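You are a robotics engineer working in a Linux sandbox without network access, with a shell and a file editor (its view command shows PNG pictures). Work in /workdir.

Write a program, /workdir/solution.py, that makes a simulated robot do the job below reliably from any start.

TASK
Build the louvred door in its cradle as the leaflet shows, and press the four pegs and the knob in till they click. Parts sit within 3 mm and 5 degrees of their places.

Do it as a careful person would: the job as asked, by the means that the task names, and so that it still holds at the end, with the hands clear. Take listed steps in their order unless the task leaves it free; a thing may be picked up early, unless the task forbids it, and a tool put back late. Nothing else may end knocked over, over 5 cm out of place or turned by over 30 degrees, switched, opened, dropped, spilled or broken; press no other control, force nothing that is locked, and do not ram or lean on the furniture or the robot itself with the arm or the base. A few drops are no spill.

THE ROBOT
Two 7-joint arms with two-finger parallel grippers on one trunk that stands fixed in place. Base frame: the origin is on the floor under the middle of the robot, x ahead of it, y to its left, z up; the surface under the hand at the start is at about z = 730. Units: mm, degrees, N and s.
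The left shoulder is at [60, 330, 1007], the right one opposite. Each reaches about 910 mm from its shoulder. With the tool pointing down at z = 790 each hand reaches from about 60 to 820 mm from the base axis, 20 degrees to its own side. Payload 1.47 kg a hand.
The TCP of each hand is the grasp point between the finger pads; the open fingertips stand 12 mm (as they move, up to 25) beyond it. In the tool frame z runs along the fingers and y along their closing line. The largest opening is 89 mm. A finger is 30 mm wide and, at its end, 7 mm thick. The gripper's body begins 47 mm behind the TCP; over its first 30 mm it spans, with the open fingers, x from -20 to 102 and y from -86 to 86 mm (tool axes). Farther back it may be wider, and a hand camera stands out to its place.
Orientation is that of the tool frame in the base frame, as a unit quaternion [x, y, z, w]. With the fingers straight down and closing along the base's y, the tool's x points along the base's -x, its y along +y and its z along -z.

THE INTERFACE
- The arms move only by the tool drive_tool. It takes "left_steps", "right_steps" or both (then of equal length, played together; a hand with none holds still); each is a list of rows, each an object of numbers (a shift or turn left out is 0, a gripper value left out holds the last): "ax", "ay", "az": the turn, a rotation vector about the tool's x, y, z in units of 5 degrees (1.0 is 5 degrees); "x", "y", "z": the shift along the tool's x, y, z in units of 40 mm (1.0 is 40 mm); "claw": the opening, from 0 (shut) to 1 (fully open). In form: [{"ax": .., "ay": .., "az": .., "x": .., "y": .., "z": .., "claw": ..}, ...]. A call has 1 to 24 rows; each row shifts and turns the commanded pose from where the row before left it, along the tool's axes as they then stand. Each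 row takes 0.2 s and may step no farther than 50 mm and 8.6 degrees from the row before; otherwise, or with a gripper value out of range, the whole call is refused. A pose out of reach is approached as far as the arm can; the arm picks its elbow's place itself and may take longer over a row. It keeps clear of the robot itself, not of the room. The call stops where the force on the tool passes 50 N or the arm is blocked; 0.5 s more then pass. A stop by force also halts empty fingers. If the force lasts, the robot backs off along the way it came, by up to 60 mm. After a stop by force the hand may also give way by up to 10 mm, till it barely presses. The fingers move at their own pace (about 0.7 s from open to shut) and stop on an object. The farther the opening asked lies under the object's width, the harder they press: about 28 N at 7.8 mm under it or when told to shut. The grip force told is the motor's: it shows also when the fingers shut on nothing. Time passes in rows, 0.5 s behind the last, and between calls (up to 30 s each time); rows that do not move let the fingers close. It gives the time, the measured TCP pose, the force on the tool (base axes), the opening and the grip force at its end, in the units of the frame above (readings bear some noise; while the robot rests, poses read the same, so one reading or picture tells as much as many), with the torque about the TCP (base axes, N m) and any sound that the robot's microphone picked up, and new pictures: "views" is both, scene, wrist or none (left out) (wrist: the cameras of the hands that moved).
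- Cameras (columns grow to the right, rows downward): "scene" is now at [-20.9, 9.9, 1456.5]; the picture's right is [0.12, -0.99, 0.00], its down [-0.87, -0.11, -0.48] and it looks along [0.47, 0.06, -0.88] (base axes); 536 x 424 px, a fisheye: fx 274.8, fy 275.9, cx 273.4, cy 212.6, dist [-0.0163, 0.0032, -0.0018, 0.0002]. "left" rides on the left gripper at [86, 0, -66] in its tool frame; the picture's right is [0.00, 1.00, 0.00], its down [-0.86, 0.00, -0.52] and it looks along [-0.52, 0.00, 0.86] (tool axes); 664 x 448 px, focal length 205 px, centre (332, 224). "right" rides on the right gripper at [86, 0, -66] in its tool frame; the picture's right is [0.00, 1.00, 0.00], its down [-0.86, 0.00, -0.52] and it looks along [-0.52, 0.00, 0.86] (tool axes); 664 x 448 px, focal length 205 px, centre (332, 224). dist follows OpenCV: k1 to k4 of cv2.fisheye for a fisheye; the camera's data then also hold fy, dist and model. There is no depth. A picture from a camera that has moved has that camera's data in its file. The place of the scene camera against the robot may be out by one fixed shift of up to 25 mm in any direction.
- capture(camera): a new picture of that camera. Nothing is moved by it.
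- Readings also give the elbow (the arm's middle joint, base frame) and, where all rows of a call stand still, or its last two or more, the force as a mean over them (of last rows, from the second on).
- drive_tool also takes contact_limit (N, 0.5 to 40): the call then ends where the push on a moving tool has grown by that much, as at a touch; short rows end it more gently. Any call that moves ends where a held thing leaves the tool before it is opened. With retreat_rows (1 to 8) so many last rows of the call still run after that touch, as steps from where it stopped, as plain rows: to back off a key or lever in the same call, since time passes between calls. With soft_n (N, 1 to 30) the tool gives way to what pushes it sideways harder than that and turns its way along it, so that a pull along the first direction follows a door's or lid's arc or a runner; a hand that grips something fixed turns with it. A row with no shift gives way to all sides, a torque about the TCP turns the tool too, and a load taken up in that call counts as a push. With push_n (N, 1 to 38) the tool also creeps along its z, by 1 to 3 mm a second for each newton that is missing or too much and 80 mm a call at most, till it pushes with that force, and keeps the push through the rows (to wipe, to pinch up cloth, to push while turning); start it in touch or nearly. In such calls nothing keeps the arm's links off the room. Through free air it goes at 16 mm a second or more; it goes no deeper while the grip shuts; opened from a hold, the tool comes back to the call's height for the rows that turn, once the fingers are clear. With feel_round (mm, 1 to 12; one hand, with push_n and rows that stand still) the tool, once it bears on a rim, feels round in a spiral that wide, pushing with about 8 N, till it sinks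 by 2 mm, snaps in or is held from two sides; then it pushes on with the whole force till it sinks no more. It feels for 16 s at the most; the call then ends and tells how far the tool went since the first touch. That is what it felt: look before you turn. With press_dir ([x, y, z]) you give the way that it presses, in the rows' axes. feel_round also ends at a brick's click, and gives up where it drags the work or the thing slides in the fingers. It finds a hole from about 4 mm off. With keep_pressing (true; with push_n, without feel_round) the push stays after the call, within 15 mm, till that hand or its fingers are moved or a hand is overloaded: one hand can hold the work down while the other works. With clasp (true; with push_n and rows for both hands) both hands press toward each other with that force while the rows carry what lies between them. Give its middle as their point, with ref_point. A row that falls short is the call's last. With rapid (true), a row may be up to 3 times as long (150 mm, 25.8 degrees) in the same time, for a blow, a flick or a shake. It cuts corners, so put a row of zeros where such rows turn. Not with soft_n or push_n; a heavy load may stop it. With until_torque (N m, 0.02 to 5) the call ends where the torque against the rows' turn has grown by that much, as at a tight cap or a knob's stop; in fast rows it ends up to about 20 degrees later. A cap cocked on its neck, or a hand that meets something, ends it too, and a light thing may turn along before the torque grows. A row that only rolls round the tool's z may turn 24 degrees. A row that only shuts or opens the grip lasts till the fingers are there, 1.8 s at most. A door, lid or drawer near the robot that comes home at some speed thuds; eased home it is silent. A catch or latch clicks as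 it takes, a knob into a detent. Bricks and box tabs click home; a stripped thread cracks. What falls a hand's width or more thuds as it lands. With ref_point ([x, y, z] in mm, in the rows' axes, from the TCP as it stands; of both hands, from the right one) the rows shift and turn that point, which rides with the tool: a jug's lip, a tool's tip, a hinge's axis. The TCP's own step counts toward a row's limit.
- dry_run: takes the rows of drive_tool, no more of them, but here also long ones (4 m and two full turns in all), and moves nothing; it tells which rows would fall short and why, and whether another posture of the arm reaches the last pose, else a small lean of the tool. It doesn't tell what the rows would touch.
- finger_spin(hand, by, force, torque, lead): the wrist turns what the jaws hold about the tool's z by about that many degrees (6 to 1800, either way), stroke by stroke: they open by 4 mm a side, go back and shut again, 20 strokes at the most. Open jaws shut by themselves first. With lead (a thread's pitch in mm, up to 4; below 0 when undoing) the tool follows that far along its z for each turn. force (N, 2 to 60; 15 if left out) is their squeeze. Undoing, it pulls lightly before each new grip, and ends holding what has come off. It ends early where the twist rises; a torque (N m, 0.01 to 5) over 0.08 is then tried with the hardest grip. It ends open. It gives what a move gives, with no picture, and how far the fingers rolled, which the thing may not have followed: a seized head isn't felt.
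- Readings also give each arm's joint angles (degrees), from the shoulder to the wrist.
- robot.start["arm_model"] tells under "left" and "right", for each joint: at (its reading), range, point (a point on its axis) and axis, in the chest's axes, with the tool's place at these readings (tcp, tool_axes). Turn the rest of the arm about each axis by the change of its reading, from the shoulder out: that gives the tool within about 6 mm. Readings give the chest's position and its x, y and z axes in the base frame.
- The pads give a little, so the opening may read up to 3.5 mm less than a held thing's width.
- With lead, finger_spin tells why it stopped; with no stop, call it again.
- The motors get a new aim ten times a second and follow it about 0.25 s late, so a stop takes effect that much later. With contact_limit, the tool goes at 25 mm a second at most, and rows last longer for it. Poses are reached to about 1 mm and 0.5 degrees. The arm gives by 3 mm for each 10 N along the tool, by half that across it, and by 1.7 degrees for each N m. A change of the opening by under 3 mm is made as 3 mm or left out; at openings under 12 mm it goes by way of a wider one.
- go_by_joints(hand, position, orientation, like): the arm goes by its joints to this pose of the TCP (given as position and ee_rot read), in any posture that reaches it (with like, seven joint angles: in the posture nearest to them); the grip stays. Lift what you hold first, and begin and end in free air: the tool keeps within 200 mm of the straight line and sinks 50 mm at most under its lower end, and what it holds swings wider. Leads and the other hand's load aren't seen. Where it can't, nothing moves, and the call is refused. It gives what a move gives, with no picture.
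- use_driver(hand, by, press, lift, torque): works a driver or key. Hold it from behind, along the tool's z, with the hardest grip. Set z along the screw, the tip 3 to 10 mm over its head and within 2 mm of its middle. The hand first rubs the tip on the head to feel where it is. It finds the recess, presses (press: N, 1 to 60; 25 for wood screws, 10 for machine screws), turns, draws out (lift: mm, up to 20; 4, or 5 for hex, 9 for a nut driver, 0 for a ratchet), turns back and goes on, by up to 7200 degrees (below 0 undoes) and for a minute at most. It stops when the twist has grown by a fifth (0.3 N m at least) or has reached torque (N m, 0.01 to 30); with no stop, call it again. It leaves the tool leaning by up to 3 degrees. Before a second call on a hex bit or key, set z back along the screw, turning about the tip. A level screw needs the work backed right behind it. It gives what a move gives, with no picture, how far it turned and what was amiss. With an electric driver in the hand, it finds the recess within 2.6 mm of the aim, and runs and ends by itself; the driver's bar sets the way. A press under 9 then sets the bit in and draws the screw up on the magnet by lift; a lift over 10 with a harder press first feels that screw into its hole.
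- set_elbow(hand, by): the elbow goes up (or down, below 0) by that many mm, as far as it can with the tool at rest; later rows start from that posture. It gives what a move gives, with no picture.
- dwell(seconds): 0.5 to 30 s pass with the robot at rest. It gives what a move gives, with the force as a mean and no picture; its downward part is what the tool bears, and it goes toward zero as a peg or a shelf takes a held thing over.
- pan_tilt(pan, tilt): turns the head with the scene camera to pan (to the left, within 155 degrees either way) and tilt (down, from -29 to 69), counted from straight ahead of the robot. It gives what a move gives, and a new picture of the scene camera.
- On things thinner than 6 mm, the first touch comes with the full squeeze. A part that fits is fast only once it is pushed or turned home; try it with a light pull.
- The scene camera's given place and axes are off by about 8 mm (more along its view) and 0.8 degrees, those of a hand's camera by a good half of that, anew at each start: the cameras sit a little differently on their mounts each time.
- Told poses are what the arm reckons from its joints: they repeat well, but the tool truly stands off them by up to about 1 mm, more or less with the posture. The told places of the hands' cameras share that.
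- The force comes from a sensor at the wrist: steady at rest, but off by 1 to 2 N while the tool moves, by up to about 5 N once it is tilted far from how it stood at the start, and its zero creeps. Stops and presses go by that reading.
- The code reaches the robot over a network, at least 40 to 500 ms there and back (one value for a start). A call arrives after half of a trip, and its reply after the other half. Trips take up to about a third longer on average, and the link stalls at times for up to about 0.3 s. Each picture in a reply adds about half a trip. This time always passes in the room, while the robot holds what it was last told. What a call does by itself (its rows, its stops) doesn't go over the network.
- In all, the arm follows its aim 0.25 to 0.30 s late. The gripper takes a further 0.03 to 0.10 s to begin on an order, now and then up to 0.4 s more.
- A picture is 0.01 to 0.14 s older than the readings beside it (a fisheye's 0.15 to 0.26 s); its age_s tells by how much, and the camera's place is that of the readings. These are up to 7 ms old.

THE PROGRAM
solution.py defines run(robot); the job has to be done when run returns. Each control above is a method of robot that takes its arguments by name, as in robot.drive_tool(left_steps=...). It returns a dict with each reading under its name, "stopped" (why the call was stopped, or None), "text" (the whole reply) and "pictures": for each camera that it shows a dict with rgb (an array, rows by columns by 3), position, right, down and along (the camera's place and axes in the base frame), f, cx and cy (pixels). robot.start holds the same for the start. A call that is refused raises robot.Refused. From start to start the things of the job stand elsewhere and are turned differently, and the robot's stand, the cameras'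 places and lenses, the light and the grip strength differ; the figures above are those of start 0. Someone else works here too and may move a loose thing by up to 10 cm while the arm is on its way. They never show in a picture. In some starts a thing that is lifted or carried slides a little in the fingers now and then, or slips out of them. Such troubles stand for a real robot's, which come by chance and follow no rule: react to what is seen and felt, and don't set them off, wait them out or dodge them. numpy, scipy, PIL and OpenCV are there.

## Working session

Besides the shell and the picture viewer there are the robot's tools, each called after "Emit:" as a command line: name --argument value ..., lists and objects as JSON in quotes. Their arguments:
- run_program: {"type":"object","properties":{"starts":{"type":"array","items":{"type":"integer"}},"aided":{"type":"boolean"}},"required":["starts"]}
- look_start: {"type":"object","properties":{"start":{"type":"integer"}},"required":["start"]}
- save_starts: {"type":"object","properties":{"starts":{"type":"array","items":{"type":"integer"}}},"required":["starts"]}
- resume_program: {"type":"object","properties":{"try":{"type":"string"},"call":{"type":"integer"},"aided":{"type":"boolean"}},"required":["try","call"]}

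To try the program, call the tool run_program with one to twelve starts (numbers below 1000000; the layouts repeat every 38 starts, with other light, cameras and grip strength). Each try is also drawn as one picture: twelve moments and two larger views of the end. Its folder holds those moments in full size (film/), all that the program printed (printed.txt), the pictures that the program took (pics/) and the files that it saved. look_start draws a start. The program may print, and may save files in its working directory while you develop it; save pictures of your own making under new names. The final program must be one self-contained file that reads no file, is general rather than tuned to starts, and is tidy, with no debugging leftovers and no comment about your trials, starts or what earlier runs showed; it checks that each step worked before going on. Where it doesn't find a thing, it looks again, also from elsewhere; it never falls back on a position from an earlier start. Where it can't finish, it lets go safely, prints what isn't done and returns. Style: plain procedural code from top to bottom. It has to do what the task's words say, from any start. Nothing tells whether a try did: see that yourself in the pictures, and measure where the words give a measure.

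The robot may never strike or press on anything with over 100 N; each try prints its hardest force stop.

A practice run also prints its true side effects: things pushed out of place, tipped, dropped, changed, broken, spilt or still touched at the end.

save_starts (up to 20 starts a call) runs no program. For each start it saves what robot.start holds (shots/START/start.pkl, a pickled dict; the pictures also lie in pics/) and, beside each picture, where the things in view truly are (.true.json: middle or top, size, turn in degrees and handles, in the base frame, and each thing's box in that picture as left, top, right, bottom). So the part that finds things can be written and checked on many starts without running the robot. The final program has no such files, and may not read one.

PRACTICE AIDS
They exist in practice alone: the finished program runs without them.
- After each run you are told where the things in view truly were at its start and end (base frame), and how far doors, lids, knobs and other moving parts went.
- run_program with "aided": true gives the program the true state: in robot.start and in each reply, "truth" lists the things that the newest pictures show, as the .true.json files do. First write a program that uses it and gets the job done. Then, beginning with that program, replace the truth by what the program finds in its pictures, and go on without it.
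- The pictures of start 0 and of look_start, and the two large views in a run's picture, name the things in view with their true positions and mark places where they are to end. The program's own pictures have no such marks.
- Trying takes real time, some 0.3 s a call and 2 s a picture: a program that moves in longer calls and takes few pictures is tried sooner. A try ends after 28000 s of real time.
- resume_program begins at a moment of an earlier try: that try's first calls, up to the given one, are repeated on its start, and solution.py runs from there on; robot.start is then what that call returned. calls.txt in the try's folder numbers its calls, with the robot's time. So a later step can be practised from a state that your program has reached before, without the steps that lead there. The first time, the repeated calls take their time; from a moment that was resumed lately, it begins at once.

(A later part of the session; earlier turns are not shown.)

View /workdir/viz/a.png

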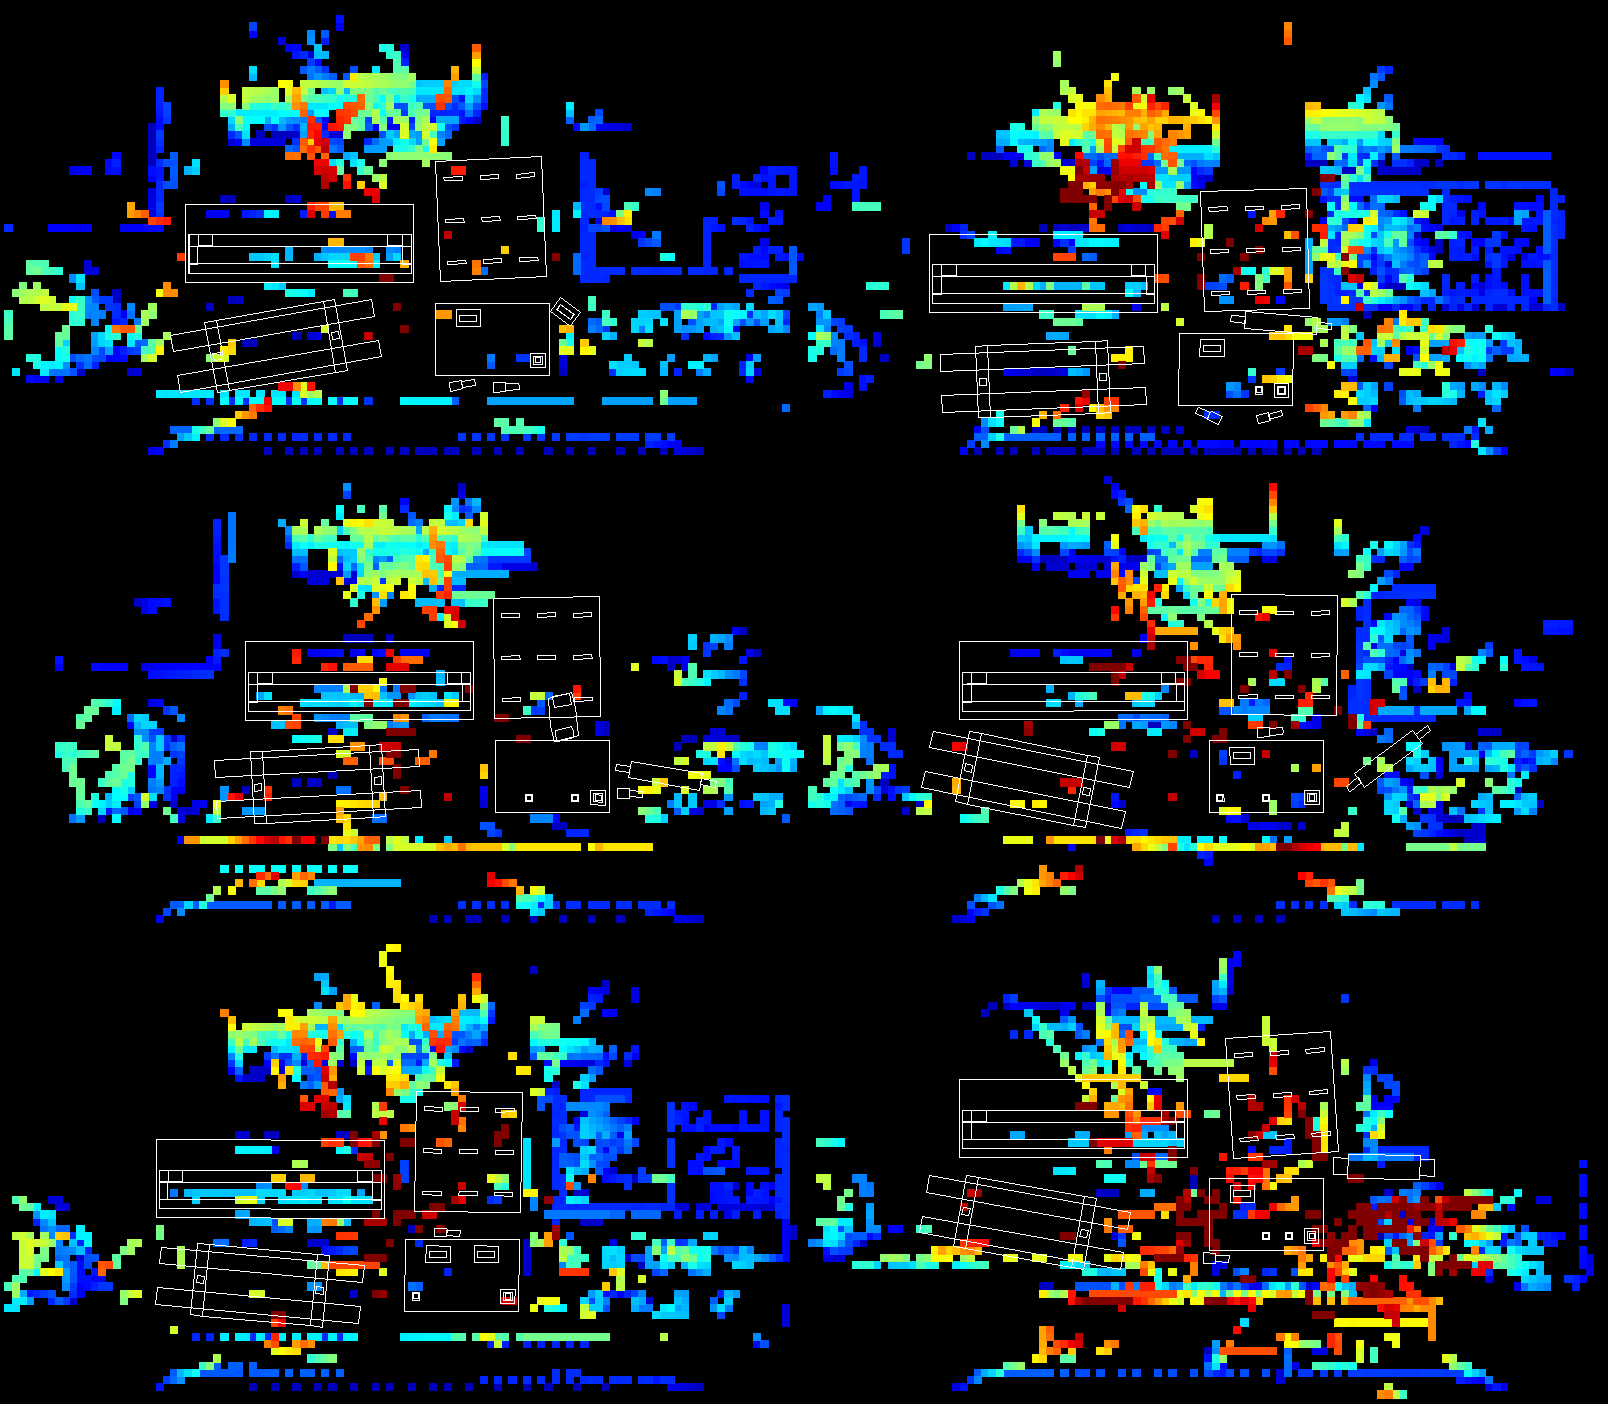

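```bash
cd /workdir; ls; ls src dev; wc -l src/*; cat src/10_head.py src/20_models.py
```

```text
dev
pics
runs
shots
solution.py
src
start0
viz
dev:
acc.pkl
ba.py
base0.py
base1.py
dump.py
e1.py
e10.py
e11.py
e12.py
e13.py
e14.py
e15.py
e16.py
e2.py
e3.py
e4.py
e5.py
e6.py
e7.py
e8.py
e9.py
e9lib.py
g1.py
keep.pkl
kin0.py
lib.py
m1.py
m2.py
m3.py
m4.py
m5.py
m6.py
sheet.py
sheet2.py
t1.py
t2.py
t3.py
t4.py
t5.py
t6.py
t7.py
t8.py
t9.py
up.py
vis0.py
w0.pkl
w1.pkl
w15.pkl
w17.pkl
w18.pkl
w19.pkl
w23.pkl
w30.pkl
w33.pkl
w35.pkl
w6.pkl
w7.pkl
x_pic.pkl
x_tcp.pkl
xc.pkl
xr.pkl

src:
10_head.py
20_models.py
30_vision.py
40_find.py
   80 src/10_head.py
  219 src/20_models.py
  181 src/30_vision.py
  311 src/40_find.py
  791 total
"""Builds the louvred door in its cradle: hinge stile, rails, slats, knob stile, four pegs, knob.

The hand cameras find every part by fitting edge models to their pictures. Grasps and arm paths are
searched against a box model of the bench, and each part is looked at again once it is let go.
Lengths are mm, angles degrees, poses 4 x 4 matrices in the base frame.
"""
import itertools

import cv2
import numpy as np
from scipy.spatial.transform import Rotation

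HANDS = ('left', 'right')
TABLE = 730.0
BENCH = np.array([[150., -620, 722], [900, 700, 1050]])     # the space in which parts are looked for
X, Y, Z = np.eye(3)

THINGS = []     # the known things: kind, pose and, once built in, seat
CLUTTER = []    # boxes around things that are no part of the job
MOUNT = {}      # hand -> camera pose in the tool frame
GREY = {}       # hand -> the bench's colour in that camera
ARM = {}        # hand -> kinematic model
STATE = {}      # the robot, its last readings and the poses last commanded


# ---------------------------------------------------------------- geometry

def turn(vector):
    vector = np.asarray(vector, float)
    return Rotation.from_rotvec(vector.reshape(-1, 3), degrees=True).as_matrix().reshape(vector.shape + (3,))


def frame(R=np.eye(3), p=(0, 0, 0)):
    R, p = np.asarray(R, float), np.asarray(p, float)
    T = np.zeros(np.broadcast_shapes(R.shape[:-2], p.shape[:-1]) + (4, 4))
    T[..., :3, :3], T[..., :3, 3], T[..., 3, 3] = R, p, 1
    return T


def shift(vector):
    return frame(p=vector)


def spin(vector):
    return frame(turn(vector))


def twist(six):
    return frame(turn(six[..., 3:]), six[..., :3])


def inverse(T):
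    R = np.swapaxes(T[..., :3, :3], -1, -2)
    return frame(R, -(R @ T[..., :3, 3:])[..., 0])


def apply(T, points):
    return points @ np.swapaxes(T[..., :3, :3], -1, -2) + T[..., None, :3, 3]


def norm(v):
    return np.linalg.norm(v, axis=-1)


def unit(v):
    return v / np.maximum(norm(v), 1e-9)[..., None]


def angle_between(A, B):
    trace = np.sum(A[..., :3, :3] * B[..., :3, :3], axis=(-1, -2))
    return np.degrees(np.arccos(np.clip((trace - 1) / 2, -1, 1)))


def heading(T):
    return np.degrees(np.arctan2(T[..., 1, 0], T[..., 0, 0]))


def pointing(yaw, pitch=0):
    """A tool that points down, turned by yaw and with its fingers swung forward by pitch."""
    return turn(yaw * Z) @ turn((180 - pitch) * Y)


# ---------------------------------------------------------------- the parts
# An edge is (start, end, normal of one face, normal of the other); a box is (low corner, high corner).

def centred(x, y, z0, z1):
    return (-x / 2, -y / 2, z0), (x / 2, y / 2, z1)


def box_edges(box):
    box, edges = np.array(box, float), []
    for k, side_i, side_j in itertools.product(range(3), (0, 1), (0, 1)):
        i, j = (k + 1) % 3, (k + 2) % 3
        ends = box.copy()
        ends[:, i], ends[:, j] = box[side_i, i], box[side_j, j]
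        edges.append([*ends, np.eye(3)[i] * (2 * side_i - 1), np.eye(3)[j] * (2 * side_j - 1)])
    return edges


def outline(corners, normal):
    return [[corners[i - 1], corners[i], normal, normal] for i in range(len(corners))]


def slot_rim(T, width, length):
    corners = np.array([[1, 1, 0], [1, -1, 0], [-1, -1, 0], [-1, 1, 0]]) * (width / 2, length / 2, 0)
    return outline(apply(T, corners), T[:3, 2])


def round_rim(centre, normal, radius):
    spokes = turn(np.arange(16)[:, None] * 22.5 * normal) @ np.roll(normal, 1)
    return outline(centre + 1.01 * radius * spokes, normal)


def barrel_edges(radius, z0, z1):
    spokes = turn(np.arange(16)[:, None] * 22.5 * Z) @ X
    return [[radius * s + z0 * Z, radius * s + z1 * Z, turn(11.25 * Z) @ s, turn(-11.25 * Z) @ s] for s in spokes]


def shape(boxes, edges, flips=(), step=3.0, is_round=False):
    """Samples the edges and lists the turns that leave the shape as it is."""
    edges = np.array(edges, float)
    length = norm(edges[:, 1] - edges[:, 0])
    counts = np.maximum(1, length // step).astype(int)
    index = np.repeat(np.arange(len(edges)), counts)
    along = np.concatenate([(np.arange(c) + 0.8) / (c + 0.6) for c in counts])[:, None]
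    start, end, face1, face2 = edges[index].transpose(1, 0, 2)
    bend = np.sum(face1 * face2, axis=1)
    boxes = np.array(boxes, float)
    return dict(boxes=boxes, edges=edges, points=start + along * (end - start), tangent=unit(end - start),
                faces=np.stack([face1, face2], 1), smooth=(bend > 0.8) & (bend < 0.99), round=is_round,
                cores=boxes * (0.65, 0.65, 1) if is_round else boxes,
                flips=np.array([np.eye(4)] + [spin(180 * axis) for axis in flips]))


def stile_shape(side):
    """A stile with its slots on top (side 1) or underneath (side -1), and its holes toward -x."""
    box = centred(28, 340, -17, 17)
    edges = box_edges(box)
    for y, slant, width, length in [(y, SLANT, 6, 30) for y in SLAT_Y] + [(y, 0, 10.4, 28.4) for y in RAIL_Y]:
        edges += slot_rim(frame(turn(slant * Z), (0, y, 17 * side)) @ spin(90 * (1 - side) * Y), width, length)
    for y in RAIL_Y:
        edges += round_rim(np.array([-14, y, 5 * side]), -X, 4.2)
    if side < 0:
        edges += round_rim(np.array([-14, 0, KNOB_Z]), -X, 4.7)
    return shape([box], edges)


def rail_shape():
    boxes = [centred(28, 40, -60, 60), centred(10, 28, 60, 84), centred(10, 28, -84, -60)]
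    edges = sum(map(box_edges, boxes), [])
    for side, z in itertools.product((-1, 1), (-72, 72)):
        edges += round_rim(np.array([5 * side, 0, z]), side * X, 4.2)
    return shape(boxes, edges, flips=(X, Y, Z), step=2.5)


def turned_shape(*steps):
    """A round part from steps of (radius, z0, z1), tip first."""
    edges = []
    for radius, z0, z1 in steps:
        edges += barrel_edges(radius, z0, z1) + round_rim(z0 * Z, -Z, radius) + round_rim(z1 * Z, Z, radius)
    return shape([centred(2 * r, 2 * r, z0, z1) for r, z0, z1 in steps], edges, step=1.5, is_round=True)


def cradle_shape():
    base, trough = ((-45, -190, 0), (85, 190, 16.3)), ((-30, -185, 16.3), (34, 185, 61.3))
    posts = [((16, y - 12, 61.3), (34, y + 12, 229.3)) for y in (-158, 158)]
    walls = [((-30, -185, 16), (34, 185, 50)), ((-30, -185, 50), (-14.3, 185, 61)), ((14.3, -185, 50), (34, 185, 61)),
             ((-15, -185, 50), (15, -170.5, 61)), ((-15, 170.5, 50), (15, 185, 61))]
    edges = sum(map(box_edges, [base, trough] + posts), []) + slot_rim(shift(61.3 * Z), 28.6, 340.8)
    return shape([base] + walls + posts, edges)


def slat_block_shape():
    box = centred(200, 176, 0, 23.5)
    return shape([box], box_edges(box), flips=(Z,))


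def rail_block_shape():
    box = centred(120, 190, 0, 30)
    edges = box_edges(box)
    for y in (-40, 40):
        edges += slot_rim(shift((35, y, 30)), 11, 29)
    for y in (-38, 0, 38, 76):
        edges += round_rim(np.array([-35, y, 30]), Z, 4.5)
    return shape([box], edges)


def rack_shape():
    boxes = [centred(120, 180, 0, 5)] + [((-60, y - 10, 0), (60, y + 10, 16)) for y in (-100, 100)]
    return shape(boxes + [((-6, y - 6, 16), (6, y + 6, 40)) for y in (-100, 100)], sum(map(box_edges, boxes), []))


def finger_shape():
    """What the camera sees of a finger, from the middle of its pad's end."""
    pad, plate = ((-14.6, 0.25, -38), (14.6, 1.5, -2.1)), ((-15, 1.5, -22), (15, 6.1, -2.1))
    rib = (-8, 6, -35), (8, 12.9, -12.7)
    edges = [e for e in box_edges(pad) if e[0][1] == e[1][1] < 1 and e[1][2] > -10]
    edges += [e for e in box_edges(plate) + box_edges(rib) if e[1][1] > 6 and e[1][2] > -15]
    return shape([pad, plate, rib], edges, step=1.5)


SLANT = 35
SLAT_Y = 28 * np.arange(-4, 5)
RAIL_Y = (-150, 150)
KNOB_Z = 4
SHAPES = {
    'cradle': cradle_shape(), 'slat block': slat_block_shape(), 'rail block': rail_block_shape(),
    'hinge stile': stile_shape(1), 'knob stile': stile_shape(-1), 'rail': rail_shape(),
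    'slat': shape([centred(6, 30, -72.5, 72.5)], box_edges(centred(6, 30, -72.5, 72.5)), flips=(X, Y, Z), step=2.5),
    'rack': rack_shape(), 'finger': finger_shape(),
    'peg': turned_shape((4, -21, 1), (6, 1, 21)),
    'knob': turned_shape((4.5, -16.5, -6.5), (7, -6.5, 0.5), (12, 0.5, 16.5)),
}
FIXTURES = ('cradle', 'rail block', 'slat block')
COUNTS = {'hinge stile': 1, 'knob stile': 1, 'rail': 2, 'slat': 9, 'peg': 4, 'knob': 1}

# Colours against the grey bench, as redness, warmth and brightness (see tints), and their spread.
WOOD = (-0.03, 0.6, 0.1), (0.11, 0.25, 0.7)
COLOURS = {'hinge stile': WOOD, 'knob stile': WOOD, 'rail': WOOD, 'slat': ((0.02, 0.75, 0), (0.12, 0.3, 0.7)),
           'peg': ((0.1, 0.29, -0.78), (0.075, 0.14, 0.42)), 'knob': ((0, -0.04, 0.75), (0.08, 0.12, 0.3))}

# Where the parts are kept: block, and poses in the block's frame.
STORES = {
    'slat': ('slat block', [shift((x, y, 78.5)) for x in (-70, 0, 70) for y in (-60, 0, 60)]),
    'rail': ('rail block', [shift((35, y, 90)) for y in (-40, 40)]),
    'peg': ('rail block', [shift((-35, y, 29)) for y in (-38, 0, 38, 76)]),
    'knob': ('rail block', [shift((-35, -76, 36.5))]),
}


def all_of(kind):
    return [t for t in THINGS if t['kind'] == kind]


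def the(kind):
    return all_of(kind)[0]


def without(*things):
    return [t for t in THINGS if not any(t is other for other in things)]


def gripper_boxes(width):
    """The hand in the tool frame at this opening: pads first, then ribs, knuckles, body and camera."""
    half, tip = width / 2, fingertip(width)
    finger = [((-15.5, half, tip - 40), (15.5, half + 7, tip)),
              ((-8, half, tip - 30), (8, half + 13.5, tip - 6.5)),
              ((-10, half, tip - 42), (10, half + 19, tip - 30)),
              ((-17, half, tip - 55), (17, half + 25, tip - 40)),
              ((-19, min(half, 12), -75), (19, max(half + 36, 55), tip - 55))]
    boxes = []
    for (x0, y0, z0), (x1, y1, z1) in finger:
        boxes += [((x0, y0, z0), (x1, y1, z1)), ((x0, -y1, z0), (x1, -y0, z1))]
    return np.array(boxes + [centred(44, 112, -77, -47), centred(62, 112, -110, -77), centred(78, 112, -150, -110),
                             centred(92, 104, -215, -150), ((76, -17, -98), (108, 17, -60)),
                             ((30, -12, -150), (98, 12, -92))], float)


def fingertip(width):
    return np.sqrt(55 ** 2 - (width / 2 - 9) ** 2) - 29.9


def solids(T, boxes):
    """The boxes at the poses T, as frames at their middles and half sizes."""
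    frames = T[..., None, :, :] @ shift(boxes.mean(axis=1))
    return frames, (boxes[:, 1] - boxes[:, 0]) / 2


def solids_of(things, key='boxes'):
    parts = [solids(t['pose'], SHAPES[t['kind']][key]) for t in things] + [(np.zeros((0, 4, 4)), np.zeros((0, 3)))]
    return np.concatenate([p[0] for p in parts]), np.concatenate([p[1] for p in parts])


def gaps(A, half_a, B, half_b):
    """The gap between pairs of boxes along their best separating axis; below zero they overlap."""
    relative = inverse(A) @ B
    R, middle = relative[:, :3, :3], relative[:, :3, 3:]
    own, other = np.broadcast_to(np.eye(3), R.shape), R.transpose(0, 2, 1)
    crossed = np.cross(own[:, :, None], other[:, None]).reshape(-1, 9, 3)
    axes = np.concatenate([own, other, np.where(norm(crossed)[..., None] > 1e-3, unit(crossed), X)], 1)
    return (abs(axes @ middle) - abs(axes) @ half_a[..., None] - abs(axes @ R) @ half_b[..., None]).max(axis=(1, 2))


def clearance(movers, obstacles, cap=20):
    """For each pose and box of the movers, the gap to the nearest obstacle, up to cap."""
    (frames, half), (others, other_half) = movers, obstacles
    A, half = frames.reshape(-1, 4, 4), np.broadcast_to(half, frames.shape[:-2] + (3,)).reshape(-1, 3)
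    extent = (abs(A[:, :3, :3]) @ half[..., None])[..., 0] + cap
    low, high = A[:, :3, 3] - extent, A[:, :3, 3] + extent
    extent = (abs(others[:, :3, :3]) @ other_half[..., None])[..., 0]
    near = np.ones((len(A), len(others)), bool)
    for k in range(3):
        near &= (low[:, k, None] < others[:, k, 3] + extent[:, k]) & (high[:, k, None] > others[:, k, 3] - extent[:, k])
    a, b = np.nonzero(near)
    out = np.full(len(A), float(cap))
    for i in range(0, len(a), 20000):
        j, k = a[i:i + 20000], b[i:i + 20000]
        np.minimum.at(out, j, gaps(A[j], half[j], others[k], other_half[k]))
    return out.reshape(frames.shape[:-2])
```

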